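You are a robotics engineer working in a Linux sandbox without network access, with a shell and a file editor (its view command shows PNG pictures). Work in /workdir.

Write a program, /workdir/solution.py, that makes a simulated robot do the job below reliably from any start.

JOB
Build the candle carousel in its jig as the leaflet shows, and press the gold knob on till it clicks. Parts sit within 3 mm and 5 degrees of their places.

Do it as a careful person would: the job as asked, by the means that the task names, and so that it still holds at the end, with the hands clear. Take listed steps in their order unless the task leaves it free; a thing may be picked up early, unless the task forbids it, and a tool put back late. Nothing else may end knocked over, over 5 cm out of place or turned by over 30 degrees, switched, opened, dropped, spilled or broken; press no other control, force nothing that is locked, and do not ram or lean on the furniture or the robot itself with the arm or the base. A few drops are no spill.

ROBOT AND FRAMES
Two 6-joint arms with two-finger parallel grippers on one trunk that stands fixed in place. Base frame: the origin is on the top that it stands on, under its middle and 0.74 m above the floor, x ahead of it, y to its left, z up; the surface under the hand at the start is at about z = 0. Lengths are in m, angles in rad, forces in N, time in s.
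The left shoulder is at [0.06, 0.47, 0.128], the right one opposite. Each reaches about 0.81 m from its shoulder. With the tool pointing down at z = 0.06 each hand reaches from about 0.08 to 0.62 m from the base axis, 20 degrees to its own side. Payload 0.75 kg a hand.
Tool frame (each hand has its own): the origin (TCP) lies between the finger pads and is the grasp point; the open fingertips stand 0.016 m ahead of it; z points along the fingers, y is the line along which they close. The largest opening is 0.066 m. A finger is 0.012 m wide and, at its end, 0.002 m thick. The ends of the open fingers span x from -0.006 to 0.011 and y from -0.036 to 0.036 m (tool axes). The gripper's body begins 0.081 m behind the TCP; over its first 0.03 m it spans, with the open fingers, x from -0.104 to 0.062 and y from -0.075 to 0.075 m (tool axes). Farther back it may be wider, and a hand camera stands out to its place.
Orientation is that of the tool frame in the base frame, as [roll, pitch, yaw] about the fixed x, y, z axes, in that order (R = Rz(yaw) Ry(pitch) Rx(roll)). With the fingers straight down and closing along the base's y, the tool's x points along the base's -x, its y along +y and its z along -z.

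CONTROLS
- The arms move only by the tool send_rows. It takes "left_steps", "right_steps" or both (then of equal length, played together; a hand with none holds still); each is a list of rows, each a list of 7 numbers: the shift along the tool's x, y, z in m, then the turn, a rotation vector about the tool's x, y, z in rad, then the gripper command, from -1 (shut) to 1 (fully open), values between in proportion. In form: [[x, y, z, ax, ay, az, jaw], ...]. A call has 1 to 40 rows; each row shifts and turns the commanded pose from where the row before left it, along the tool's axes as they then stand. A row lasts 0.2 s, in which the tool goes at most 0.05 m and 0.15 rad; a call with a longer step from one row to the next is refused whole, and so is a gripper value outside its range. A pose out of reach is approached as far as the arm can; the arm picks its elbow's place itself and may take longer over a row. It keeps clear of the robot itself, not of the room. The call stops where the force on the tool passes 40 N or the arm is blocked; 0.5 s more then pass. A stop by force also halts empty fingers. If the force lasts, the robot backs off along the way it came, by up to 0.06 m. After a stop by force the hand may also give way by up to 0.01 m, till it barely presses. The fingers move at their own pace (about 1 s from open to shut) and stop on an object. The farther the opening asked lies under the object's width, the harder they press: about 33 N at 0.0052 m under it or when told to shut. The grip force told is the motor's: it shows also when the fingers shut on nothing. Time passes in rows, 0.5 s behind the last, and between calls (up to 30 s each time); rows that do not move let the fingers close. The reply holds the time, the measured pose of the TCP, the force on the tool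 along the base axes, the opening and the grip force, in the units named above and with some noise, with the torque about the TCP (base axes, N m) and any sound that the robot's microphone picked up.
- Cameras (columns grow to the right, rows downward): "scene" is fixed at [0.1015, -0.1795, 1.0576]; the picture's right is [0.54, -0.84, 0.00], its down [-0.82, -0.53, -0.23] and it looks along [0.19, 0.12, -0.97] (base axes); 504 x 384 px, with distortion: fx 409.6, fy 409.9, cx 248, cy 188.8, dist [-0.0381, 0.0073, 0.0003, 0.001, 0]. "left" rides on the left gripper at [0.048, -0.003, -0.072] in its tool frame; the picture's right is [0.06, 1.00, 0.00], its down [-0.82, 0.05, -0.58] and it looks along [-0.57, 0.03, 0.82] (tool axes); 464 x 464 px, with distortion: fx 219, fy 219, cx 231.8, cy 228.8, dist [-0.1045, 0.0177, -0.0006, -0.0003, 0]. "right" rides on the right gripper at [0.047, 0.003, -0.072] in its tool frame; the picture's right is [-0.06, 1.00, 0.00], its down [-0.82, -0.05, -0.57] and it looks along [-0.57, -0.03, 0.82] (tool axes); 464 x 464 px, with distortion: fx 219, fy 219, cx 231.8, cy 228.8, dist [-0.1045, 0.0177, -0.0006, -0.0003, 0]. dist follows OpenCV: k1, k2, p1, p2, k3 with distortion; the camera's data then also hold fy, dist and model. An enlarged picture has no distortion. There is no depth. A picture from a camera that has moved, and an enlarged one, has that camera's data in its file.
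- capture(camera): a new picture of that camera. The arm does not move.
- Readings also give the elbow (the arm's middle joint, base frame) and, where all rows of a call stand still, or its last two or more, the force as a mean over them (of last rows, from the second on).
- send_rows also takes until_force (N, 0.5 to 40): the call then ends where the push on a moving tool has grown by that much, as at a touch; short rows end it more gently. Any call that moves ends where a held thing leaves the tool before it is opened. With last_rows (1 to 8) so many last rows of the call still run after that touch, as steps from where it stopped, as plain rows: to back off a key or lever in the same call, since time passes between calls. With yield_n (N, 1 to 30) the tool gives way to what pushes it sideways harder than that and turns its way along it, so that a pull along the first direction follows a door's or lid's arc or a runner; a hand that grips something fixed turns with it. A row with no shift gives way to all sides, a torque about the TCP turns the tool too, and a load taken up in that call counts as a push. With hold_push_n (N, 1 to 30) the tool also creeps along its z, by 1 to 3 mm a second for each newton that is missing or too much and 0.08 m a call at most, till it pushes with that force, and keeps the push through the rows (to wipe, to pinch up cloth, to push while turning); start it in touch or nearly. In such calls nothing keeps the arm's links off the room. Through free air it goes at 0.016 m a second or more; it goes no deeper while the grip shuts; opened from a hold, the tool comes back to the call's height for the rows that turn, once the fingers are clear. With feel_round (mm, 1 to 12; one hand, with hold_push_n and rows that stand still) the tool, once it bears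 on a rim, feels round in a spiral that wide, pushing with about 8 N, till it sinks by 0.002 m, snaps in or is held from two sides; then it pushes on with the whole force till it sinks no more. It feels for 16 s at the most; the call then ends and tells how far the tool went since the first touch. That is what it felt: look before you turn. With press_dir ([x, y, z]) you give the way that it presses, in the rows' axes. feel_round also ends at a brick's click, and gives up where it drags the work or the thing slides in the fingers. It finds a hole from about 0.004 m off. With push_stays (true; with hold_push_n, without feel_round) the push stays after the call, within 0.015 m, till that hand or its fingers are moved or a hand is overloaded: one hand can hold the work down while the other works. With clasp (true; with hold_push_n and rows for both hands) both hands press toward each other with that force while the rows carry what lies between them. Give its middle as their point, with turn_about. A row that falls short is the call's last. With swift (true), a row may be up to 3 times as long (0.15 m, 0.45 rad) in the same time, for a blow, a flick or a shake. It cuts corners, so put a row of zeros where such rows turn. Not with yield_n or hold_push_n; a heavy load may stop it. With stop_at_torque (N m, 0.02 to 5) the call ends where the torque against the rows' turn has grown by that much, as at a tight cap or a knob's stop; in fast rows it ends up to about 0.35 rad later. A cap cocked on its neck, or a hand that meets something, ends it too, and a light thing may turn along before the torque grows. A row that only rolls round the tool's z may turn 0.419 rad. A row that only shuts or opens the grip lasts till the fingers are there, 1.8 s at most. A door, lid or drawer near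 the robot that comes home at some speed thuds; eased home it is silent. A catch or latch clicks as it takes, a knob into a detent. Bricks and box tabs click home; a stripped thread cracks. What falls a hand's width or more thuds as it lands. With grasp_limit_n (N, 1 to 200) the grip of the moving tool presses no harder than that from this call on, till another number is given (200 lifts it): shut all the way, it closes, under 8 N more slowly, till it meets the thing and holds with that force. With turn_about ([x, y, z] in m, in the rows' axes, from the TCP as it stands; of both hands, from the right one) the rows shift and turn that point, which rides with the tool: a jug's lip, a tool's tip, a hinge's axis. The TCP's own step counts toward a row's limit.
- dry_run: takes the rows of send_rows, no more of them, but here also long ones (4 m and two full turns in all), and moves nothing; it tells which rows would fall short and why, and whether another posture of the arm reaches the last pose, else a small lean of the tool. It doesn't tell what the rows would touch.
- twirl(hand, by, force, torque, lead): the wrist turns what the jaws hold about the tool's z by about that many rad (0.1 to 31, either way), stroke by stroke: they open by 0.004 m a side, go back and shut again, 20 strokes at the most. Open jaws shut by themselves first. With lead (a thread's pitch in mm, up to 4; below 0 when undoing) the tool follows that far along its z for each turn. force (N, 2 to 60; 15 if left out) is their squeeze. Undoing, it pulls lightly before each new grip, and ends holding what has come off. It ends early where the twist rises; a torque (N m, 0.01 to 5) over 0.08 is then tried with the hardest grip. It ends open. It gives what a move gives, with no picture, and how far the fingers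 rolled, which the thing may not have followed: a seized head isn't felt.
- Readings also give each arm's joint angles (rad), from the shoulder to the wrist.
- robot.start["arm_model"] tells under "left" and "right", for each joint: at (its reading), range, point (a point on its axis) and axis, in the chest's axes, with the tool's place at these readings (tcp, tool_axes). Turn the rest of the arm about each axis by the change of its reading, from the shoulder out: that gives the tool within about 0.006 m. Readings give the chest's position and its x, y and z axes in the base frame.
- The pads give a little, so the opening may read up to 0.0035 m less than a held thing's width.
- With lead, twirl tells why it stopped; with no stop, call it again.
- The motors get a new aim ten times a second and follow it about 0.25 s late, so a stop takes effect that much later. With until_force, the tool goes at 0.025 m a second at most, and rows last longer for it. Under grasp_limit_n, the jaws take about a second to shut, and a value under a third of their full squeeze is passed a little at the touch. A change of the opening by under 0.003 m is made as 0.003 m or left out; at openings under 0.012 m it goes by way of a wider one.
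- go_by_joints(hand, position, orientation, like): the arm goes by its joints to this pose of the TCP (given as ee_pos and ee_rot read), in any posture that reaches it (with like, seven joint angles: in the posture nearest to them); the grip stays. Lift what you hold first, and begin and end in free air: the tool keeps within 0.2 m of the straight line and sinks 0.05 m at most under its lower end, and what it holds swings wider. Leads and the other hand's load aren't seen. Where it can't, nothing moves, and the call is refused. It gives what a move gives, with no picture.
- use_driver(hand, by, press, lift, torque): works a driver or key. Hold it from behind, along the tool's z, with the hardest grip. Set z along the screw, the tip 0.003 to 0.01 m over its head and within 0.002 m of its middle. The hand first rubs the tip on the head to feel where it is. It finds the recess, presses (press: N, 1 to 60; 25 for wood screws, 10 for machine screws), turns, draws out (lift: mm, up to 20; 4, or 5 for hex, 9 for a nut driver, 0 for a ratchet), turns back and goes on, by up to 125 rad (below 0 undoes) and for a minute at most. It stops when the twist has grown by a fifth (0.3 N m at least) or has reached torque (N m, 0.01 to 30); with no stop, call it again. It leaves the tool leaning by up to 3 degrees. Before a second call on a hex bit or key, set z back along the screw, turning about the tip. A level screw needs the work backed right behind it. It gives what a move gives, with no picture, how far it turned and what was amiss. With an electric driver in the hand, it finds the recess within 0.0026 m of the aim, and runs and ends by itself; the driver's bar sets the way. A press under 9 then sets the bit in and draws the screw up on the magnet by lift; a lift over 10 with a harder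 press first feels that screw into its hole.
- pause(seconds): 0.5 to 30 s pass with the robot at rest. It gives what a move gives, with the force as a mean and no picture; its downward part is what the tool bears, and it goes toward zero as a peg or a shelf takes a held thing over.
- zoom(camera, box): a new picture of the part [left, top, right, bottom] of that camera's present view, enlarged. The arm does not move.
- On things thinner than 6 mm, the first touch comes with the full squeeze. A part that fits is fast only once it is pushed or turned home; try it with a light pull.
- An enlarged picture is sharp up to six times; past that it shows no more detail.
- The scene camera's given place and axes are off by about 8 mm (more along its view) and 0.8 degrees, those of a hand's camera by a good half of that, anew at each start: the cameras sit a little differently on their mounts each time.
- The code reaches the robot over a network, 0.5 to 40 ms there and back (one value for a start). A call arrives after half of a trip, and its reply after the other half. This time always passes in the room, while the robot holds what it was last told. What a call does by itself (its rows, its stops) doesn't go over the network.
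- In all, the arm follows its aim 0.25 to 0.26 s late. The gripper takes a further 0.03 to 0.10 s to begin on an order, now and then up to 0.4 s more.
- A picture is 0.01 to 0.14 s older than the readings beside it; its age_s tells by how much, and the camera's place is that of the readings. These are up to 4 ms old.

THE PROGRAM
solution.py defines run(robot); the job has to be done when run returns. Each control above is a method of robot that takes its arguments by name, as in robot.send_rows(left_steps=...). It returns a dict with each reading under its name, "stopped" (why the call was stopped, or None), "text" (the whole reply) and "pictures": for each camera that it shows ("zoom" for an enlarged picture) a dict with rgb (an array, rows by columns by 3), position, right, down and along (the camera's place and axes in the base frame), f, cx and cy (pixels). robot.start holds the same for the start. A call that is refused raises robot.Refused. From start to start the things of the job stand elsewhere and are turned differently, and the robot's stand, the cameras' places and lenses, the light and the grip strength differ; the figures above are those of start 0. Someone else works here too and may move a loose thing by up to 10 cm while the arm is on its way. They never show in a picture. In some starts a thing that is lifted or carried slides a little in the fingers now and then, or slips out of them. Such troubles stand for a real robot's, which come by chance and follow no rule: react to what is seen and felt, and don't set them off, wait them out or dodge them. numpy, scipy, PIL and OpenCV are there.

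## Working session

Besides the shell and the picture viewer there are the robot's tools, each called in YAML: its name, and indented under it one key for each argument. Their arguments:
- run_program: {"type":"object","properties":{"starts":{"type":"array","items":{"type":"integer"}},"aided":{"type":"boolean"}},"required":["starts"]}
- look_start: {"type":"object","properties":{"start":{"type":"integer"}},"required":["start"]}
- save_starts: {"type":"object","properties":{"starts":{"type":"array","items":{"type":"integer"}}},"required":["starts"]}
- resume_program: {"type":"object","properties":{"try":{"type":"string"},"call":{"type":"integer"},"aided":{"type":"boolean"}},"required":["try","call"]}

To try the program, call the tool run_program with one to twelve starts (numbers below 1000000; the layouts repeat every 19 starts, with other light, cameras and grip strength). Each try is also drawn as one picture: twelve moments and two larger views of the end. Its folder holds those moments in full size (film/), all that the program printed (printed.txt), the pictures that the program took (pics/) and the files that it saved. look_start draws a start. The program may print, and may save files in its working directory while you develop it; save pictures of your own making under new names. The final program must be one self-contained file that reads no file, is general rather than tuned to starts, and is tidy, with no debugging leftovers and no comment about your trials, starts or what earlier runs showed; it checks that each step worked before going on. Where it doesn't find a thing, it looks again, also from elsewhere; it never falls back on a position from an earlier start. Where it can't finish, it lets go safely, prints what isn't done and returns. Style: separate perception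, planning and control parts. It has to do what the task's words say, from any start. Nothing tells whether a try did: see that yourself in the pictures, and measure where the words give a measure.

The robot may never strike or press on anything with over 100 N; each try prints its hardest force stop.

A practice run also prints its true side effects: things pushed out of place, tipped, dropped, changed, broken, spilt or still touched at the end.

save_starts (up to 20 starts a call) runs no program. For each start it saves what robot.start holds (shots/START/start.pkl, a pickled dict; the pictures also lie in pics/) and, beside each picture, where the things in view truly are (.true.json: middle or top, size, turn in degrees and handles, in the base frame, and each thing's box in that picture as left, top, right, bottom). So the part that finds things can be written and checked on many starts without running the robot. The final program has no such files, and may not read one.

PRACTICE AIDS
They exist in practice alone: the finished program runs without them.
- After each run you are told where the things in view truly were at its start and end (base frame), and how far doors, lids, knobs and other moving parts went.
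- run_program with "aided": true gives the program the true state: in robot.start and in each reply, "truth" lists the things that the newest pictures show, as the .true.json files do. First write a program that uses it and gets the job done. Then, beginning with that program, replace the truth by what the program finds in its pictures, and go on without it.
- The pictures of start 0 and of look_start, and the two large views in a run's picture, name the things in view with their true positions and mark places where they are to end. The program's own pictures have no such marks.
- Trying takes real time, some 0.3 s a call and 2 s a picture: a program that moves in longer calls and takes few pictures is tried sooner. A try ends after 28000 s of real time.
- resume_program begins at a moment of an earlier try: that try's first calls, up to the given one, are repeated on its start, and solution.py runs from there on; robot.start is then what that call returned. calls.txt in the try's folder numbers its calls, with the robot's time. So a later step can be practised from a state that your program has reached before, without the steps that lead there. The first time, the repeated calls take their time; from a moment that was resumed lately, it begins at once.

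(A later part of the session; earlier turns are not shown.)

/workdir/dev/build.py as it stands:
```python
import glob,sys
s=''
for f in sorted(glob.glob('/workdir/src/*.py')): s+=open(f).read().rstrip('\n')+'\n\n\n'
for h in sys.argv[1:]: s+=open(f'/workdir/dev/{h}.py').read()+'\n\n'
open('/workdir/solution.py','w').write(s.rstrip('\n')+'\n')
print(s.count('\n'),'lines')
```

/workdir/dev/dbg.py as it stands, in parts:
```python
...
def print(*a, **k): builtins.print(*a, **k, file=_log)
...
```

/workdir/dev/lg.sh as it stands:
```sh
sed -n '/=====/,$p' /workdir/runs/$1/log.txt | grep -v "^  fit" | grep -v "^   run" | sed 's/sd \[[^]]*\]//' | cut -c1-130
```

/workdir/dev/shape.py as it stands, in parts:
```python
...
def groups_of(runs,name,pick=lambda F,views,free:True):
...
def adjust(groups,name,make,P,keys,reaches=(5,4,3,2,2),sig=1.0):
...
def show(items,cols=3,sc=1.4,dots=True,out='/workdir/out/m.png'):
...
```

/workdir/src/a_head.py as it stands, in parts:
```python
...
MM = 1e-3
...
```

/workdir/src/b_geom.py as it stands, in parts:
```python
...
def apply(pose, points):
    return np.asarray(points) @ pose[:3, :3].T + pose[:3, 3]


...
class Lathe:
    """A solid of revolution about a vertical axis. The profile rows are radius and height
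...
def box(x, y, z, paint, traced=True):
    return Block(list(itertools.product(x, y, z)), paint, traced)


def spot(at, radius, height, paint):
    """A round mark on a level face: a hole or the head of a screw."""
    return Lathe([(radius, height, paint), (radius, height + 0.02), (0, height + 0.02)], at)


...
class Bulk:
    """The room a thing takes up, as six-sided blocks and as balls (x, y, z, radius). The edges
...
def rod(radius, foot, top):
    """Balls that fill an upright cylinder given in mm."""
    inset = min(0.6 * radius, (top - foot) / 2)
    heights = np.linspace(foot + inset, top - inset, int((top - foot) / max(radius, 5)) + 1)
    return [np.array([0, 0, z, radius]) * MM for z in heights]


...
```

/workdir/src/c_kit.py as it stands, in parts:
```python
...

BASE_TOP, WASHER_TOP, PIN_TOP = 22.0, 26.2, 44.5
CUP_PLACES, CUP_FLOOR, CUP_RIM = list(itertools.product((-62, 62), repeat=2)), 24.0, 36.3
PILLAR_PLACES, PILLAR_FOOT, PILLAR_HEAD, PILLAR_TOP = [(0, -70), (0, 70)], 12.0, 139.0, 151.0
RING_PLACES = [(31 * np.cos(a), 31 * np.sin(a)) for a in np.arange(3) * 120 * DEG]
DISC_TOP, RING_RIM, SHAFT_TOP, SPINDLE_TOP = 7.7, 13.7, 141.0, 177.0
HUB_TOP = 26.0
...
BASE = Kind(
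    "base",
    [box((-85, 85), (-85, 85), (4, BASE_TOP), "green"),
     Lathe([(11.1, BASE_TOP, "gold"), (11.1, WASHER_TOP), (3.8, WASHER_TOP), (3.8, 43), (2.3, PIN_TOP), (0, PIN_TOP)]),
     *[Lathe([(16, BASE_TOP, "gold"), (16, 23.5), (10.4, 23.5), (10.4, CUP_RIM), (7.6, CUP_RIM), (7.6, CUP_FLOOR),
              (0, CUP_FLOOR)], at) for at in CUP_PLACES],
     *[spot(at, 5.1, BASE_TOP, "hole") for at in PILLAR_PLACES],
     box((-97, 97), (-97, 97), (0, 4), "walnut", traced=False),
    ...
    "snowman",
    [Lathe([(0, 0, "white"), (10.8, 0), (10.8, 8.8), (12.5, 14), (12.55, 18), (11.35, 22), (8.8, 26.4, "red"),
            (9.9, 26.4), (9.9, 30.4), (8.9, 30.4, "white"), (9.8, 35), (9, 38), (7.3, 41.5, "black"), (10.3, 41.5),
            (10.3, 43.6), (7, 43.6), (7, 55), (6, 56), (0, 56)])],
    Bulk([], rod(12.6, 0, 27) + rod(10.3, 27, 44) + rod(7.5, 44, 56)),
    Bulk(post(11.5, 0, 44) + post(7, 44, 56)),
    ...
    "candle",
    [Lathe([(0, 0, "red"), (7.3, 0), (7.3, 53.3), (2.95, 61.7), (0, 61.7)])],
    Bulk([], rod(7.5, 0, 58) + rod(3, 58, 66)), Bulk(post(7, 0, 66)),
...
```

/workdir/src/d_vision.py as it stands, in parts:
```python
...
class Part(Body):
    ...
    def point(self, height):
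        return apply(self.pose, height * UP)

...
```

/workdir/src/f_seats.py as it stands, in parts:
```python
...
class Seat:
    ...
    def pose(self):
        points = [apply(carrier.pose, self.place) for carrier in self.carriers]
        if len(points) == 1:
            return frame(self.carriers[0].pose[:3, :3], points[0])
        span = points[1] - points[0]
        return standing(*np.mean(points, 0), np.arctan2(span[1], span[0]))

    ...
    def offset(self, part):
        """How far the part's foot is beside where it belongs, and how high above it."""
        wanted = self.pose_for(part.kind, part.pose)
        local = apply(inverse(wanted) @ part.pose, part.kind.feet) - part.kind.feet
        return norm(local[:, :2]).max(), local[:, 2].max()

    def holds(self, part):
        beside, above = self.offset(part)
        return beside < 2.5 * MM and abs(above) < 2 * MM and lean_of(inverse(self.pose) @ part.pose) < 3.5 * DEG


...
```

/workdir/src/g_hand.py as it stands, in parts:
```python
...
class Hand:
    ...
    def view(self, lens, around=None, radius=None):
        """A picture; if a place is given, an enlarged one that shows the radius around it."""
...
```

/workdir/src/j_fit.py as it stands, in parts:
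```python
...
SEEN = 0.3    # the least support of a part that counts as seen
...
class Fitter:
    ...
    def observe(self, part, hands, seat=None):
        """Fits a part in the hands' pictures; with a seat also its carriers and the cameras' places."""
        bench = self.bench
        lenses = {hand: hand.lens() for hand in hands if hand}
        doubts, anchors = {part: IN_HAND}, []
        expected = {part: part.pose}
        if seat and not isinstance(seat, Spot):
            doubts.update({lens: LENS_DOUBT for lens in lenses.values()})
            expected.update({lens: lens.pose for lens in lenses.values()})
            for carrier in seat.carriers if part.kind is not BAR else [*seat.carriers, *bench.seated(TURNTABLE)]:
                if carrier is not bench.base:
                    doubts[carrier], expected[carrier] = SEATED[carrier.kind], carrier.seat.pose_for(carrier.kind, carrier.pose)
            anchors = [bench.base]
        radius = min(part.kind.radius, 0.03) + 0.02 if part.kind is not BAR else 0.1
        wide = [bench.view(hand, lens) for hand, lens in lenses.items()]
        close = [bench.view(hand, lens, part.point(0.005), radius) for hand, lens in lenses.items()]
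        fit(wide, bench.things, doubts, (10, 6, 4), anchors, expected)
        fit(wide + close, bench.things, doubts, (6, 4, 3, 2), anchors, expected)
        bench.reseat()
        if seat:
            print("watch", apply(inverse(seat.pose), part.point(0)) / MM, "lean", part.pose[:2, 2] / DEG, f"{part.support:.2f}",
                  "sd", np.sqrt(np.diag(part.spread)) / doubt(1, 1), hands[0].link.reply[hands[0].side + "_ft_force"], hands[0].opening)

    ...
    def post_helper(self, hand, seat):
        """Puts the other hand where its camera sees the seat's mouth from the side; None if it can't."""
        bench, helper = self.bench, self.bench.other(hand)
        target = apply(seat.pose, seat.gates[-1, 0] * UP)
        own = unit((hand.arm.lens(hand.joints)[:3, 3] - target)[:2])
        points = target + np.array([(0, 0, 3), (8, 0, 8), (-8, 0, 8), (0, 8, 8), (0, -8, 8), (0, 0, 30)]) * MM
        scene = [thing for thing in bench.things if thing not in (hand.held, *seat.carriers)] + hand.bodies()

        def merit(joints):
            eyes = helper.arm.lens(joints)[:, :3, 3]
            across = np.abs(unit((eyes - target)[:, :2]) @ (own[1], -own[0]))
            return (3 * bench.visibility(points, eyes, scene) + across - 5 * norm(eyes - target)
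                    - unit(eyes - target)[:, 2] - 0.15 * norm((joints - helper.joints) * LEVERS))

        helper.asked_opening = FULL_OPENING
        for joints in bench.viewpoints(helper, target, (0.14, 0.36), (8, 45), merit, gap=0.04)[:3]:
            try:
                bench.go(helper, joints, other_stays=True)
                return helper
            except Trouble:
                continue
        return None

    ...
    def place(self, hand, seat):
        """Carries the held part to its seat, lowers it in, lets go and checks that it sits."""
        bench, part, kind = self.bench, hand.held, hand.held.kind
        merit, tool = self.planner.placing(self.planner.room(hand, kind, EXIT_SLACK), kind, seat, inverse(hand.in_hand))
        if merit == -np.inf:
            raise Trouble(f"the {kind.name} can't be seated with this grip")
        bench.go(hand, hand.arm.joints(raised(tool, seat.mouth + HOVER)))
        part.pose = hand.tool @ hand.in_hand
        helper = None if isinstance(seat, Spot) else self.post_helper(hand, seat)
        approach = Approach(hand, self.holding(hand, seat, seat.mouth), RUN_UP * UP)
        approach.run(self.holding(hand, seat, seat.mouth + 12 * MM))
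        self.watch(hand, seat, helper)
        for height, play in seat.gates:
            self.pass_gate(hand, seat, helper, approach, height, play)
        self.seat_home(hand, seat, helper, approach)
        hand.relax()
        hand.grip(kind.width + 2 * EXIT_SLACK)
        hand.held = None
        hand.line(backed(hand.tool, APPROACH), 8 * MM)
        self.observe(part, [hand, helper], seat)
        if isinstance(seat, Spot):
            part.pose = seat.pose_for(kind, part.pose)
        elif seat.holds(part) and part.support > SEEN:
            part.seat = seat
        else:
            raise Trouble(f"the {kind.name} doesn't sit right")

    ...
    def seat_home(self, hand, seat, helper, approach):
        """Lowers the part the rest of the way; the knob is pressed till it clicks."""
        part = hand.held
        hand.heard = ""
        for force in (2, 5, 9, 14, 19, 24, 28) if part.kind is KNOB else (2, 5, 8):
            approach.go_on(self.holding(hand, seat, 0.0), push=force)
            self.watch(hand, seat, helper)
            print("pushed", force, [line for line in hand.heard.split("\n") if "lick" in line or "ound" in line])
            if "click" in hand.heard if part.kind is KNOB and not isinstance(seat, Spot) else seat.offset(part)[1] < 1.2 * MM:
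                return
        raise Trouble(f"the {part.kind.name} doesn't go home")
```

View /workdir/out/m.png

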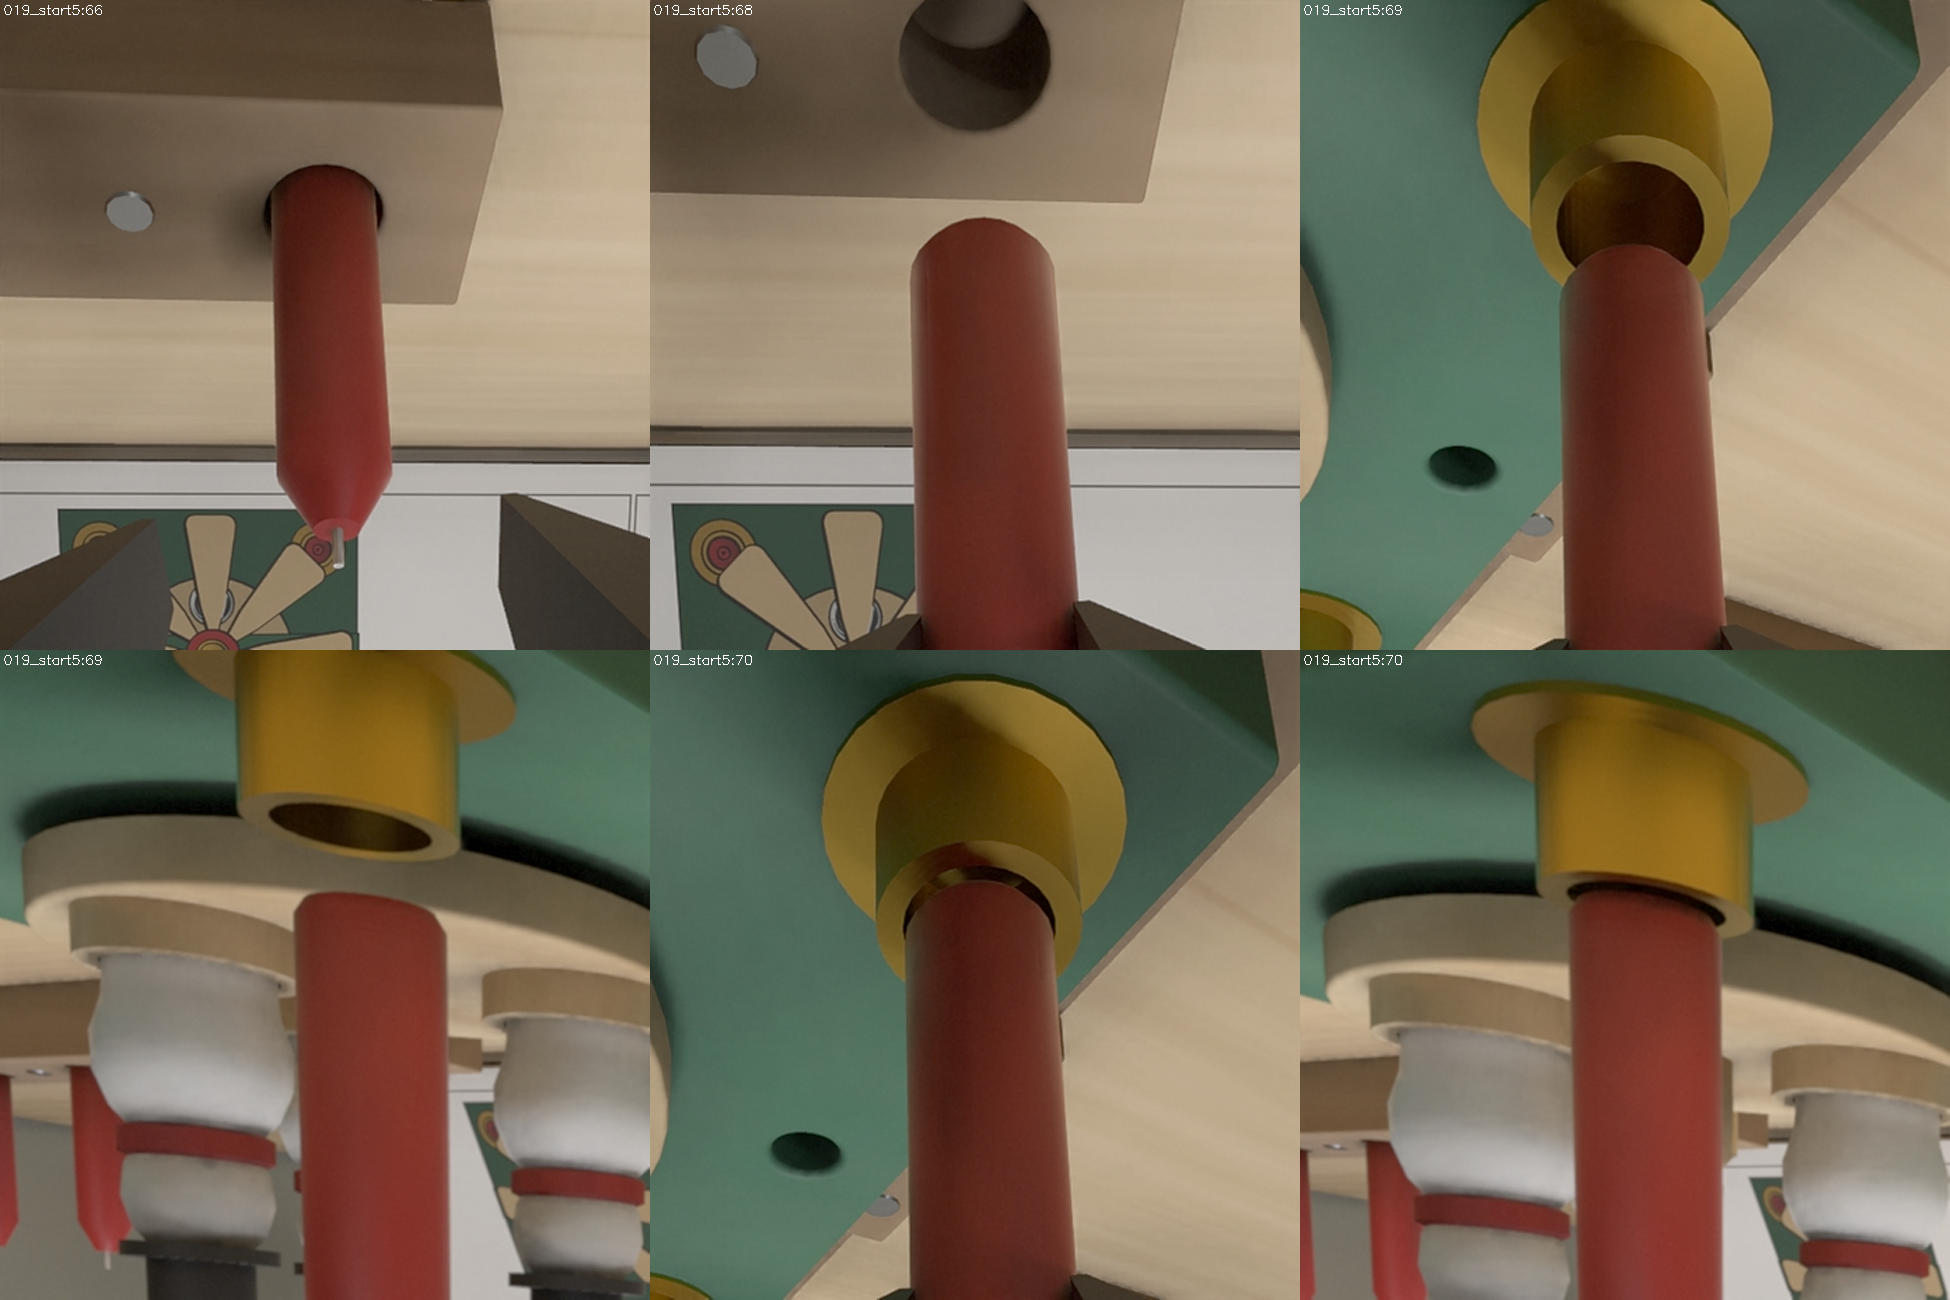

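```bash
cd /workdir/dev && cat > w2.py <<'E'
from shape import *
Gs=groups_of(['019_start5','019_start0'],'candle',lambda F,v,f:.035<f[0].pose[2,3])
mk=lambda P:[Lathe([(0,0,"red"),(P['r0'],0),(P['r'],P['z1']),(P['r'],P['z2']),(P['r3'],P['z3']),(0,P['z3'])])]
P=dict(r0=6,r=7.2,z1=1.5,z2=57.5,r3=2.95,z3=66)
adjust(Gs,'candle',mk,P,list(P),(8,6,4,3,2,2),sig=2)
show([(Gs[0],0),(Gs[0],1),(Gs[1],0),(Gs[1],1),(Gs[1],3),(Gs[4],3)])
Gs=groups_of(['019_start5','019_start0','019_start7'],'snowman',lambda F,v,f:F['n']<56 and F['n']%2==0 or len(v)==2 and F['n']<56)
print(len(Gs))
mk=lambda P:[Lathe([(0,0,"white"),(P['r0'],0),(P['r0'],P['z1']),(P['r2'],P['z2']),(P['r3'],P['z3']),(P['r4'],P['z4']),(P['r5'],P['z5'],"red"),(P['r6'],P['z5']),(P['r6'],P['z7']),(P['r8'],P['z7'],"white"),
  (P['r9'],P['z9']),(P['ra'],P['za']),(P['rb'],P['zb'],"black"),(P['rc'],P['zb']),(P['rc'],P['zd']),(P['re'],P['zd']),(P['re'],P['zf']-1),(P['re']-1,P['zf']),(0,P['zf'])])]
P=dict(r0=10.8,z1=8.8,r2=12.5,z2=14,r3=12.55,z3=18,r4=11.35,z4=22,r5=8.8,z5=26.4,r6=9.9,z7=30.4,r8=8.9,r9=9.8,z9=35,ra=9,za=38,rb=7.3,zb=41.5,rc=10.3,zd=43.6,re=7,zf=56)
adjust(Gs,'snowman',mk,P,list(P),(6,4,3,2,2),sig=.7)
show([(G_,len(G_['views'])-1) for G_ in Gs[::4]][:6],out='/workdir/out/m1.png')
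E
time python3 w2.py
```

```text
reach 8 support 0.59
reach 6 support 0.77
reach 4 support 0.79
reach 3 support 0.80
reach 2 support 0.77
reach 2 support 0.78
r0=6.99(0.10) r=7.45(0.01) z1=0.86(0.12) z2=55.02(0.33) r3=2.80(0.21) z3=63.30(0.18)
42
reach 6 support 0.70
reach 4 support 0.77
reach 3 support 0.77
reach 2 support 0.73
reach 2 support 0.73
r0=11.02(0.01) z1=8.55(0.09) r2=12.86(0.01) z2=14.13(0.07) r3=12.71(0.02) z3=18.88(0.06) r4=11.26(0.08) z4=22.38(0.17) r5=8.87(0.10) z5=26.02(0.02) r6=10.10(0.01) z7=29.91(0.02) r8=9.12(0.02) r9=10.00(0.01) z9=34.60(0.08) ra=9.11(0.11) za=37.84(0.32) rb=7.35(0.16) zb=41.05(0.02) rc=10.47(0.01) zd=43.10(0.03) re=7.17(0.01) zf=55.26(0.03)
real	0m56.082s
user	1m2.942s
sys	0m0.908s
```

View /workdir/out/m1.png

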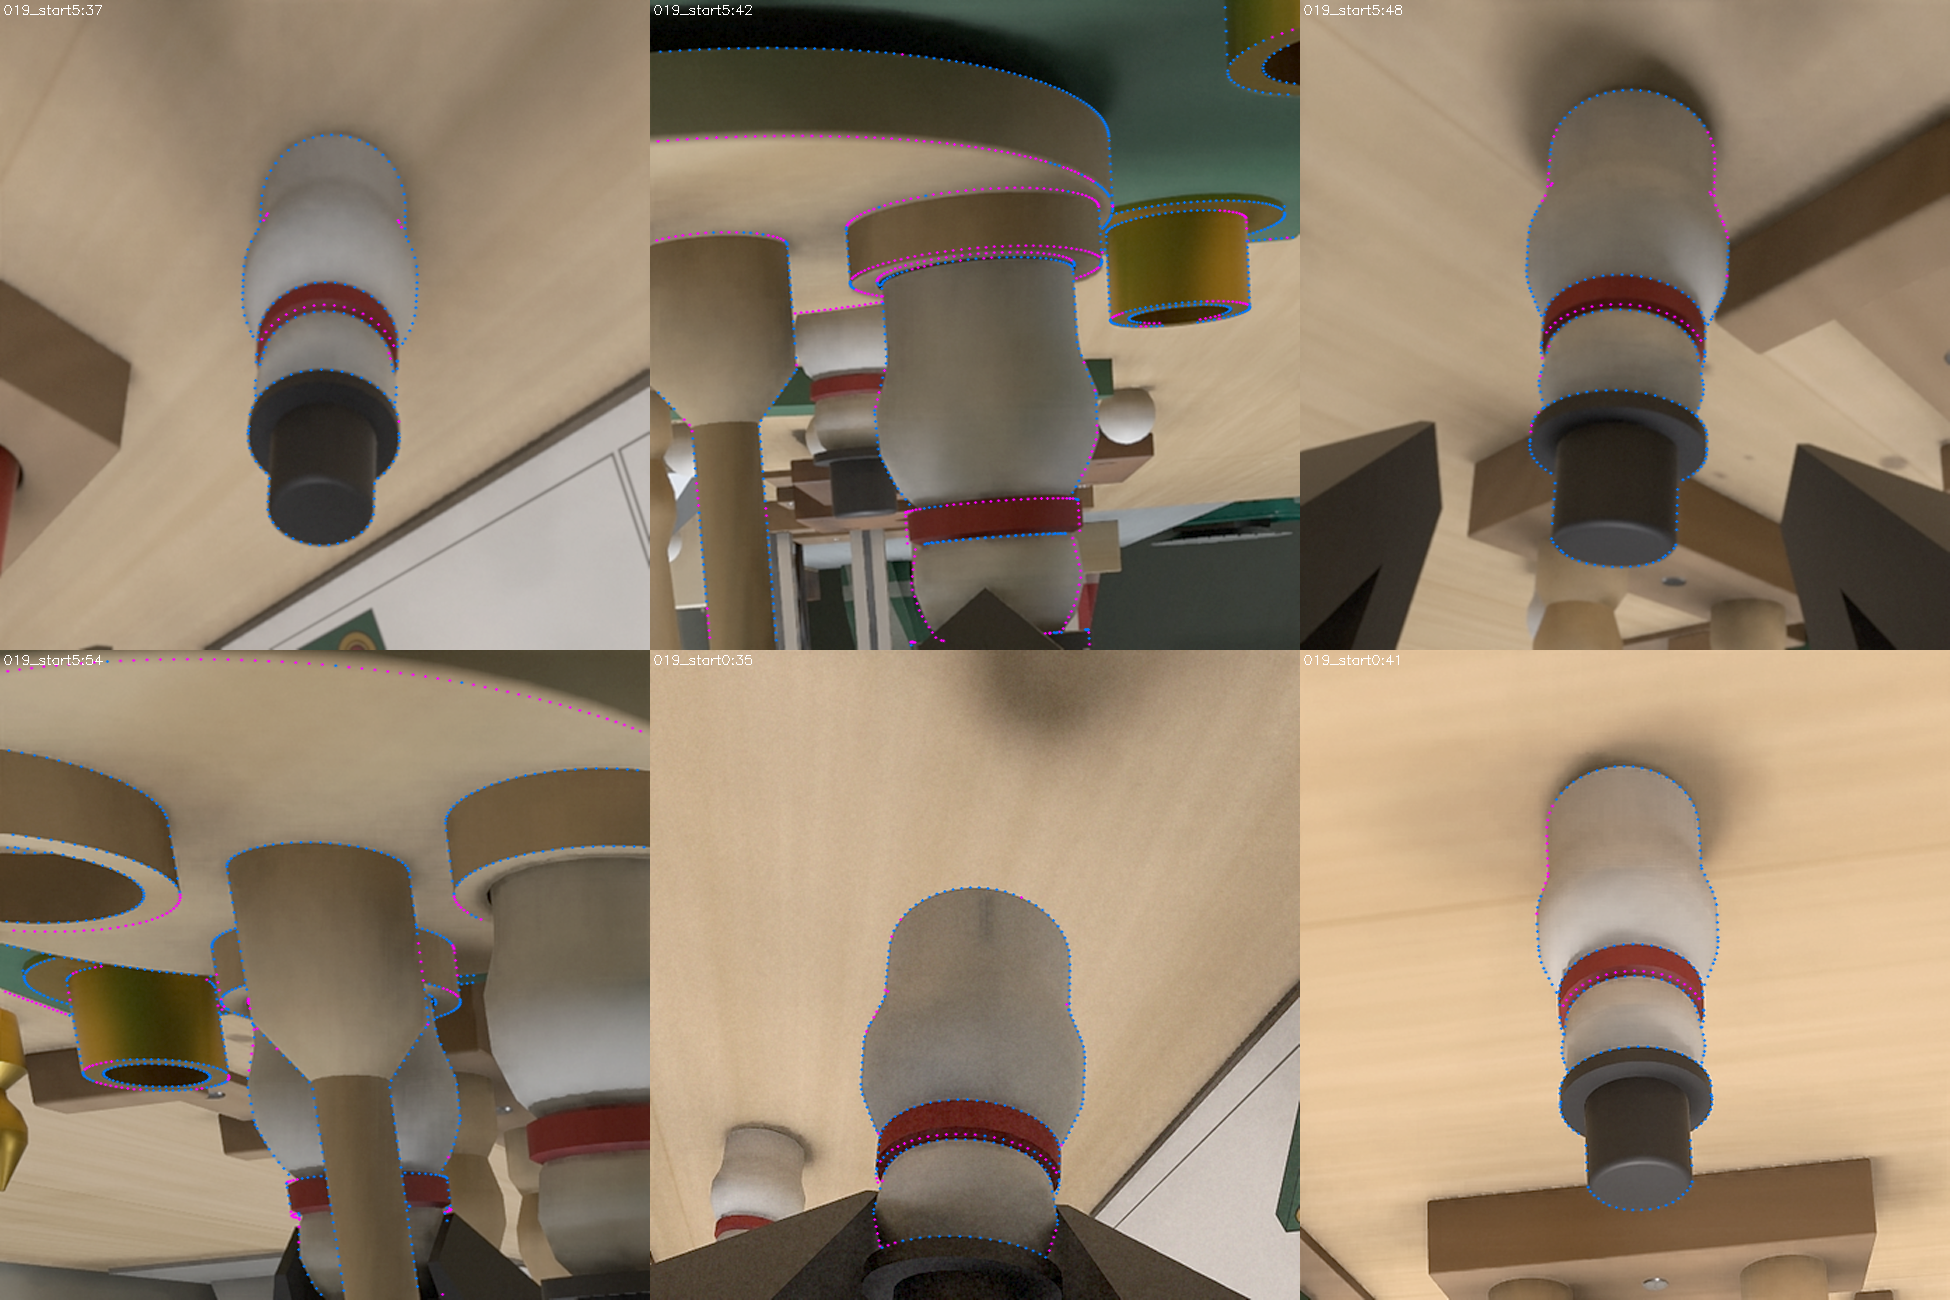

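```bash
cd /workdir && python3 - <<'E'
import re
s=open('src/c_kit.py').read()
a=s.index('    [Lathe([(0, 0, "white")'); b=s.index('    Bulk([], rod(12.6')
s=s[:a]+'''    [Lathe([(0, 0, "white"), (11, 0), (11, 8.5), (12.85, 14), (12.7, 19), (11.25, 22.4), (8.9, 26, "red"), (10.1, 26),
            (10.1, 30), (9.1, 30, "white"), (10, 34.6), (9.1, 38), (7.3, 41, "black"), (10.5, 41), (10.5, 43.1),
            (7.15, 43.1), (7.15, 54.2), (6.2, 55.2), (0, 55.2)])],
'''+s[b:]
s=s.replace('[Lathe([(0, 0, "red"), (7.3, 0), (7.3, 53.3), (2.95, 61.7), (0, 61.7)])]','[Lathe([(0, 0, "red"), (6.7, 0), (7.5, 1), (7.5, 56), (3, 64), (0, 64)])]')
open('src/c_kit.py','w').write(s)
E
cd dev && cat > w3.py <<'E'
from shape import *
import sys
runs=['019_start5','019_start0','019_start7']
if sys.argv[1]=='b':
    Gs=groups_of(runs,'base',lambda F,v,f:F['n']<56 and F['n']%2==0 and len(v)==4 or (F['n']>62 and len(v)==4) or (len(v)==2 and not f and F['n']%3==0))
    print(len(Gs))
    mk=lambda P:[box((-85, 85), (-85, 85), (P['z0'], 22), "green"),
     Lathe([(P['wr'], 22, "gold"), (P['wr'], P['wz']), (P['pr'], P['wz']), (P['pr'], P['pz']-1.5), (P['pr']-1.5, P['pz']), (0, P['pz'])]),
     *[Lathe([(P['sr'], 22, "gold"), (P['sr'], P['sz']), (P['cr'], P['sz']), (P['cr'], P['cz']), (P['ci'], P['cz']), (P['ci'], 24),(0, 24)], np.sign(at)*P['c']) for at in CUP_PLACES],
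     *[spot(np.sign(at)*P['h'], P['hr'], 22, "hole") for at in PILLAR_PLACES],*BASE.solids[8:]]
    P=dict(z0=4,wr=11.1,wz=26.2,pr=3.8,pz=44.5,sr=16,sz=23.5,cr=10.4,cz=36.3,ci=7.8,c=62,h=70,hr=5.1)
    adjust(Gs,'base',mk,P,list(P),(4,3,2,2),sig=.5)
else:
    Gs=groups_of(runs,'turntable',lambda F,v,f:F['n']<56 and (F['n']%2==0 or len(f)==1))
    print(len(Gs))
    mk=lambda P:[Lathe([(0, 0, "wood"), (P['R']-P['ch0'], 0),(P['R'],P['ch0']), (P['R'], P['dz']-P['ch']),(P['R']-P['ch'], P['dz']), (P['hr'], P['dz']), (P['hr'], P['hz']), (P['sr'], P['hz2']), (P['sr'], P['sz']),
            (P['pr'], P['sz'], "gold"), (P['pr'], P['pz']-2.2), (P['pr']-.8, P['pz']-.6), (0, P['pz'])]),
     *[Lathe([(13, P['dz'], "wood"), (P['ro'], P['dz']), (P['ro'], P['rz']), (P['ri'], P['rz']), (P['ri'], P['dz']),(10, P['dz'])], np.array(at)/31*P['rr']) for at in RING_PLACES]]
    P=dict(R=47,ch0=.4,ch=.4,dz=7.9,hr=9,hz=22,sr=4,hz2=28,sz=141,pr=2.4,pz=177,ro=14.45,rz=13.9,ri=11.4,rr=31)
    adjust(Gs,'turntable',mk,P,[k for k in P if 'ch' not in k],(4,3,2,2),sig=.5)
show([(G_,len(G_['views'])-1) for G_ in Gs[::len(Gs)//6]][:6],out=f'/workdir/out/m{sys.argv[1]}.png')
E
(OMP_NUM_THREADS=1 python3 w3.py b > /tmp/b.txt & OMP_NUM_THREADS=1 python3 w3.py t; wait; cat /tmp/b.txt)
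```

```text
45
reach 4 support 0.82
reach 3 support 0.77
reach 2 support 0.81
reach 2 support 0.81
R=46.92(0.01) dz=8.58(0.02) hr=9.01(0.01) hz=22.58(0.04) sr=4.00(0.00) hz2=28.58(0.04) sz=141.31(0.12) pr=2.31(0.02) pz=177.49(0.07) ro=14.50(0.01) rz=14.59(0.01) ri=11.35(0.01) rr=31.06(0.01)
52
reach 4 support 0.85
reach 3 support 0.88
reach 2 support 0.84
reach 2 support 0.84
z0=5.05(0.02) wr=11.09(0.03) wz=26.50(0.03) pr=3.85(0.03) pz=44.60(0.11) sr=15.98(0.01) sz=23.50(0.01) cr=10.46(0.01) cz=36.51(0.01) ci=7.73(0.01) c=62.03(0.01) h=69.87(0.03) hr=5.26(0.02)
```

```bash
cd /workdir && cat > dev/ed.py <<'E'
def sub(f,a,b,n=1):
    f='/workdir/src/'+f; s=open(f).read(); assert s.count(a)==n,(f,a,s.count(a)); open(f,'w').write(s.replace(a,b))
def between(f,a,b,new):
    f='/workdir/src/'+f; s=open(f).read(); assert s.count(a)==1,(f,a,s.count(a)); i=s.index(a); j=s.index(b,i) if b else len(s); open(f,'w').write(s[:i]+new+s[j:])
E
cd dev && python3 - <<'E'
from ed import *
sub('c_kit.py','22.0, 26.2, 44.5','22.0, 26.0, 44.0')
sub('c_kit.py','24.0, 36.3','23.0, 36.0')
sub('c_kit.py','7.7, 13.7, 141.0','8.0, 14.0, 141.0')
sub('c_kit.py','[box((-85, 85), (-85, 85), (4, BASE_TOP), "green"),\n','[box((-85, 85), (-85, 85), (4.4, BASE_TOP - 0.5), "green"),\n')
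sub('c_kit.py','''(3.8, WASHER_TOP), (3.8, 43), (2.3, PIN_TOP)''','''(3.85, WASHER_TOP), (3.85, 42.6), (2.3, PIN_TOP)''')
sub('c_kit.py','''(16, 23.5), (10.4, 23.5), (10.4, CUP_RIM), (7.6, CUP_RIM), (7.6, CUP_FLOOR),
              (0, CUP_FLOOR)]''','''(16, CUP_FLOOR), (10.5, CUP_FLOOR), (10.5, CUP_RIM), (7.75, CUP_RIM),
              (7.75, CUP_FLOOR), (0, CUP_FLOOR)]''')
sub('c_kit.py','spot(at, 5.1, BASE_TOP, "hole")','spot(at, 5.25, BASE_TOP - 0.4, "hole")')
sub('c_kit.py','14.45','14.5',2)
sub('j_fit.py','''        close = [bench.view(hand, lens, part.point(0.005), radius) for hand, lens in lenses.items()]
''','''        close = [bench.view(hand, lens, part.point(0.005), radius) for hand, lens in lenses.items()]
        close += [bench.view(hand, lens, apply(part.pose, part.kind.centre), part.kind.size) for hand, lens in list(lenses.items())[1:]]
''')
sub('j_fit.py','''if thing not in (hand.held, *seat.carriers)]''','''if thing is not hand.held]''')
sub('j_fit.py','''[(0, 0, 3), (8, 0, 8), (-8, 0, 8), (0, 8, 8), (0, -8, 8), (0, 0, 30)]''','''[(0, 0, 2), (9, 0, 5), (-9, 0, 5), (0, 9, 5), (0, -9, 5), (0, 0, 25)]''')
sub('j_fit.py','''else seat.offset(part)[1] < 1.2 * MM:''','''else seat.offset(part)[1] < 1.2 * MM or force == 8:''')
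sub('j_fit.py','''        elif seat.holds(part) and part.support > SEEN:''','''        elif print("HOLDS", seat.holds(part), part.support) or True:''')
E
python3 build.py dbg x3
```

```text
1907 lines
```

run_program:
  starts: [5,7,0]
  aided: true

```text
start 5: the program ran to its end; ended at 607 s after 517 calls; force stops 0; side effects: carousel candle3 is still touched; picture: runs/020_start5/film.png
truly, at the start (base frame, m): spindle turntable middle [0.127, 0.152, 0.089], turned 92.0 degrees; snowman figure middle [0.325, 0.197, 0.028], turned 121.0 degrees; snowman figure middle [0.459, 0.303, 0.028], turned 57.0 degrees; snowman figure middle [0.486, -0.053, 0.028], turned -96.0 degrees; taper candle middle [0.46, -0.122, 0.038], turned -90.0 degrees; taper candle middle [0.46, -0.177, 0.038], turned -90.0 degrees; taper candle middle [0.46, -0.232, 0.038], turned -90.0 degrees; taper candle middle [0.46, -0.287, 0.038], turned -90.0 degrees; turned pillar middle [0.385, 0.243, 0.082], turned -90.0 degrees; turned pillar middle [0.385, 0.177, 0.082], turned -90.0 degrees; bridge bar middle [0.337, 0.375, 0.006], turned 159.0 degrees; fan wheel middle [0.169, -0.207, 0.013], turned 118.0 degrees; spindle knob middle [0.484, 0.158, 0.018], turned 111.0 degrees; carousel base middle [0.33, 0.02, 0.024], turned -90.0 degrees; carousel leaflet middle [0.643, -0.044, 0.133], turned -90.0 degrees; ball knob middle [0.296, 0.485, 0.01], turned 0.0 degrees
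truly, at the end (base frame, m): spindle turntable middle [0.33, 0.02, 0.115], turned 33.0 degrees; snowman figure middle [0.347, -0.006, 0.062], turned -166.0 degrees; snowman figure middle [0.344, 0.048, 0.062], turned 69.0 degrees; snowman figure middle [0.299, 0.019, 0.062], turned -32.0 degrees; taper candle middle [0.268, 0.082, 0.056], turned -59.0 degrees; taper candle middle [0.392, -0.042, 0.056], turned -16.0 degrees; taper candle middle [0.268, -0.042, 0.056], turned -51.0 degrees; taper candle middle [0.461, -0.288, 0.082], turned -90.0 degrees; turned pillar middle [0.385, 0.243, 0.082], turned -90.0 degrees; turned pillar middle [0.385, 0.177, 0.082], turned -90.0 degrees; bridge bar middle [0.337, 0.375, 0.006], turned 159.0 degrees; fan wheel middle [0.169, -0.207, 0.013], turned 118.0 degrees; spindle knob middle [0.484, 0.158, 0.018], turned 111.0 degrees; carousel base middle [0.33, 0.02, 0.024], turned -90.0 degrees; carousel leaflet middle [0.643, -0.044, 0.133], turned -90.0 degrees; ball knob middle [0.24, 0.485, 0.01], turned 0.0 degrees

start 7: the program ran to its end; ended at 961 s after 930 calls; force stops 0; side effects: none; picture: runs/020_start7/film.png
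truly, at the start (base frame, m): spindle turntable middle [0.39, 0.247, 0.089], turned -72.0 degrees; snowman figure middle [0.133, -0.037, 0.028], turned 124.0 degrees; snowman figure middle [0.173, -0.107, 0.028], turned -123.0 degrees; snowman figure middle [0.206, 0.266, 0.028], turned 128.0 degrees; taper candle middle [0.46, -0.222, 0.038], turned -90.0 degrees; taper candle middle [0.46, -0.277, 0.038], turned -90.0 degrees; taper candle middle [0.46, -0.332, 0.038], turned -90.0 degrees; taper candle middle [0.46, -0.387, 0.038], turned -90.0 degrees; turned pillar middle [0.385, 0.143, 0.082], turned -90.0 degrees; turned pillar middle [0.385, 0.077, 0.082], turned -90.0 degrees; bridge bar middle [0.522, 0.139, 0.006], turned 99.0 degrees; fan wheel middle [0.249, -0.355, 0.013], turned -28.0 degrees; spindle knob middle [0.477, -0.126, 0.018], turned 62.0 degrees; carousel base middle [0.33, -0.08, 0.024], turned -90.0 degrees; ball knob middle [0.352, 0.385, 0.01], turned 0.0 degrees; ball knob middle [0.408, 0.385, 0.01], turned 0.0 degrees
truly, at the end (base frame, m): spindle turntable middle [0.33, -0.08, 0.115], turned -125.0 degrees; snowman figure middle [0.327, -0.11, 0.062], turned 22.0 degrees; snowman figure middle [0.358, -0.067, 0.062], turned -30.0 degrees; taper candle middle [0.268, -0.018, 0.056], turned -52.0 degrees; taper candle middle [0.392, -0.141, 0.056], turned 50.0 degrees; taper candle middle [0.268, -0.142, 0.056], turned 38.0 degrees; taper candle middle [0.392, -0.017, 0.056], turned 143.0 degrees; turned pillar middle [0.33, -0.009, 0.084], turned -105.0 degrees; turned pillar middle [0.33, -0.15, 0.084], turned -126.0 degrees; bridge bar middle [0.33, -0.08, 0.153], turned 90.0 degrees; fan wheel middle [0.33, -0.08, 0.18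], turned 119.0 degrees; spindle knob middle [0.211, 0.09, 0.018], turned 100.0 degrees; carousel base middle [0.33, -0.079, 0.024], turned -90.0 degrees; carousel leaflet middle [0.665, -0.067, 0.133], turned -89.0 degrees; ball knob middle [0.24, 0.385, 0.01], turned 0.0 degrees; ball knob middle [0.296, 0.385, 0.01], turned 0.0 degrees

start 0: the program ran to its end; ended at 1068 s after 1004 calls; force stops 0; side effects: carousel fan is still touched; picture: runs/020_start0/film.png
truly, at the start (base frame, m): spindle turntable middle [0.285, 0.243, 0.089], turned -144.0 degrees; snowman figure middle [0.509, 0.026, 0.028], turned -11.0 degrees; snowman figure middle [0.475, -0.105, 0.028], turned -14.0 degrees; snowman figure middle [0.263, 0.069, 0.028], turned -56.0 degrees; taper candle middle [0.46, -0.272, 0.038], turned -90.0 degrees; taper candle middle [0.46, -0.327, 0.038], turned -90.0 degrees; taper candle middle [0.46, -0.382, 0.038], turned -90.0 degrees; taper candle middle [0.46, -0.437, 0.038], turned -90.0 degrees; turned pillar middle [0.385, 0.093, 0.082], turned -90.0 degrees; turned pillar middle [0.385, 0.027, 0.082], turned -90.0 degrees; bridge bar middle [0.448, 0.226, 0.006], turned 49.0 degrees; fan wheel middle [0.161, -0.322, 0.013], turned -86.0 degrees; spindle knob middle [0.154, -0.149, 0.018], turned 63.0 degrees; carousel base middle [0.33, -0.13, 0.024], turned -90.0 degrees; ball knob middle [0.352, 0.335, 0.01], turned 0.0 degrees; ball knob middle [0.296, 0.335, 0.01], turned 0.0 degrees
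truly, at the end (base frame, m): spindle turntable middle [0.324, -0.133, 0.115], turned -73.0 degrees; snowman figure middle [0.335, -0.101, 0.064], turned -22.0 degrees; snowman figure middle [0.298, -0.14, 0.061], turned -121.0 degrees; snowman figure middle [0.35, -0.152, 0.063], turned 90.0 degrees; taper candle middle [0.267, -0.068, 0.056], turned 29.0 degrees; taper candle middle [0.391, -0.192, 0.056], turned 166.0 degrees; taper candle middle [0.267, -0.193, 0.056], turned -21.0 degrees; taper candle middle [0.391, -0.068, 0.056], turned 166.0 degrees; turned pillar middle [0.328, -0.061, 0.084], turned -105.0 degrees; turned pillar middle [0.327, -0.202, 0.084], turned -97.0 degrees; bridge bar middle [0.322, -0.134, 0.159], turned -89.0 degrees; fan wheel middle [0.325, -0.133, 0.215], turned 27.0 degrees; spindle knob middle [0.154, -0.149, 0.018], turned 63.0 degrees; carousel base middle [0.329, -0.13, 0.024], turned -90.0 degrees; carousel leaflet middle [0.675, -0.106, 0.133], turned -91.0 degrees; ball knob middle [0.24, 0.335, 0.01], turned 0.0 degrees
```

```bash
cd /workdir && sh dev/lg.sh 020_start7 | sed -n '/===== pillar/,$p' | cut -c1-110 | grep -v '^ ' ; echo; sh dev/lg.sh 020_start5 | tail -12 | grep -v '^ *[~^]'
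```

```text
===== pillar left 35.0 Seat 652.3
reached [ 0.   -0.94 -0.4  -0.44 -0.04 -0.06]
gripped pillar left 0.0205
watch [-1.74  0.6  25.46] lean [-0.74  0.61] 0.61  [0.7, -1.1, 2.1] 0.0205
watch [-0.48  0.47 15.36] lean [ 0.18 -0.07] 0.59  [0.3, -2.1, 2.2] 0.0205
watch [-0.12  0.04 15.37] lean [-0.05  0.04] 0.57  [0.0, -0.4, 2.0] 0.0205
enter 12.0
watch [-0.16  0.12  8.62] lean [ 0.22 -0.11] 0.71  [0.3, -0.9, 1.8] 0.0205
watch [-0.17  0.09  0.05] lean [ 0.57 -0.4 ] 0.75  [0.4, -1.0, 6.7] 0.0205
pushed 2 []
watch [ 0.59  0.3  -1.76] lean [-0.18  0.07] 0.65  [2.8, -5.1, -0.4] 0.0307
HOLDS True 0.6462230690705436
===== pillar right 35.0 Seat 714.0
reached [0.29 0.25 0.06 0.05 0.09 0.13]
gripped pillar right 0.0205
watch [-1.29  0.86 22.6 ] lean [ 0.1  -0.56] 0.57  [0.4, -0.4, 2.6] 0.0205
watch [ 0.53 -0.21 15.12] lean [-0.21 -0.02] 0.55  [0.8, 0.0, 1.6] 0.0205
watch [-0.25  0.02 15.08] lean [-0.08  0.03] 0.57  [1.7, 1.2, 2.2] 0.0205
enter 12.0
watch [0.02 0.16 8.28] lean [-0.21  0.14] 0.53  [-0.3, -0.5, 2.7] 0.0205
watch [-0.23 -0.07 -1.61] lean [-0.18 -0.08] 0.59  [0.2, 1.5, 1.7] 0.0205
pushed 2 []
watch [-0.   -0.26 -0.01] lean [-0.06 -0.11] 0.67  [1.0, 0.0, -2.4] 0.0307
HOLDS True 0.6691566022627019
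===== bar left 27.0 Seat 782.5
reached [ 0.03 -0.13  0.05 -0.08  0.14 -0.25]
gripped bar left 0.0254
watch [-0.39 -0.85 68.48] lean [2.15 0.35] 0.66  [6.8, -9.8, 4.5] 0.0254
watch [ 0.21 -1.56 55.78] lean [4.18 0.03] 0.80  [5.6, -9.2, 3.2] 0.0254
watch [-0.32  2.57 58.66] lean [-6.31 -0.12] 0.84  [7.0, -8.7, 3.0] 0.0254
watch [ 0.03 -0.25 55.94] lean [ 3.26 -0.07] 0.84  [5.9, -9.5, 3.0] 0.0254
enter 54.0
watch [ 1.45 -0.56 51.18] lean [-2.58  0.52] 0.81  [7.3, -9.8, 2.7] 0.0254
watch [ 0.71 -3.18 27.43] lean [-0.93  0.84] 0.82  [4.7, -7.0, 2.9] 0.0254
watch [ 0.    0.32 21.13] lean [-0.28  0.08] 0.81  [5.4, -9.3, 1.6] 0.0254
enter 18.0
watch [ 0.93 -1.71 14.6 ] lean [0.02 0.18] 0.82  [6.0, -7.7, 1.4] 0.0254
watch [ 0.28 -2.13 14.39] lean [0.1  0.14] 0.82  [5.9, -8.6, 1.9] 0.0254
watch [-0.01 -0.49 14.57] lean [0.14 0.02] 0.81  [3.7, -5.5, 0.6] 0.0254
enter 12.0
watch [ 0.68 -2.16 10.42] lean [0.07 0.28] 0.82  [5.7, -7.9, 2.5] 0.0254
watch [-0.26  0.52 15.75] lean [-0.12 -0.06] 0.80  [5.9, -9.8, 2.2] 0.0254
enter 12.0
watch [ 1.11 -2.59 12.47] lean [-0.06  0.4 ] 0.82  [5.7, -7.5, 1.7] 0.0254
watch [ 0.1  -0.5  14.23] lean [ 0.28 -0.11] 0.82  [5.8, -9.4, 1.5] 0.0254
enter 12.0
watch [ 0.42 -0.72 10.23] lean [0.12 0.69] 0.82  [5.9, -9.1, 2.0] 0.0254
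watch [ 0.13  0.17 14.83] lean [0.21 0.11] 0.82  [5.9, -9.0, 1.9] 0.0254
enter 12.0
watch [ 0.17 -0.12  8.43] lean [0.12 0.14] 0.80  [6.5, -8.5, 2.2] 0.0254
watch [ 0.2  -0.13 -0.84] lean [-0.02  0.14] 0.83  [3.0, -4.2, -0.2] 0.0254
pushed 2 []
watch [ 0.23  0.16 -1.13] lean [-0.41  0.15] 0.85  [-0.6, -1.9, -3.0] 0.0344
HOLDS True 0.8536644266656865
===== fan right 20.0 Seat 901.4
reached [ 0.61  0.07  0.78 -0.24 -0.21 -0.45]
gripped fan right 0.0307
watch [-4.16 -2.93 48.22] lean [0.17 0.22] 0.89  [3.7, 5.6, 1.0] 0.0307
watch [ 1.22  1.6  39.61] lean [ 0.5  -0.64] 0.88  [4.1, 4.8, 1.6] 0.0307
watch [-0.05 -0.5  38.99] lean [ 0.4  -0.13] 0.89  [4.9, 4.9, 2.3] 0.0307
enter 36.0
watch [ 0.3   0.53 30.94] lean [ 0.01 -0.17] 0.91  [4.5, 5.0, 2.2] 0.0307
watch [ 0.43 -0.12  0.43] lean [0.52 0.18] 0.93  [0.5, 2.3, 0.9] 0.0307
pushed 2 []
watch [ 0.02 -0.04  1.6 ] lean [ 0.51 -0.57] 0.93  [0.5, 1.0, -2.7] 0.0397
HOLDS True 0.9316495861636885
Traceback (most recent call last):
<run_path>.Trouble: no hand can take a knob to its place


    try: j.build()
  File "solution.py", line 1825, in build
    self.fitter.make(move)
  File "solution.py", line 1629, in make
    self.place(move.hand, move.seat)
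  File "solution.py", line 1740, in place
    raise Trouble(f"the {kind.name} can't be seated with this grip")
<run_path>.Trouble: the candle can't be seated with this grip
```

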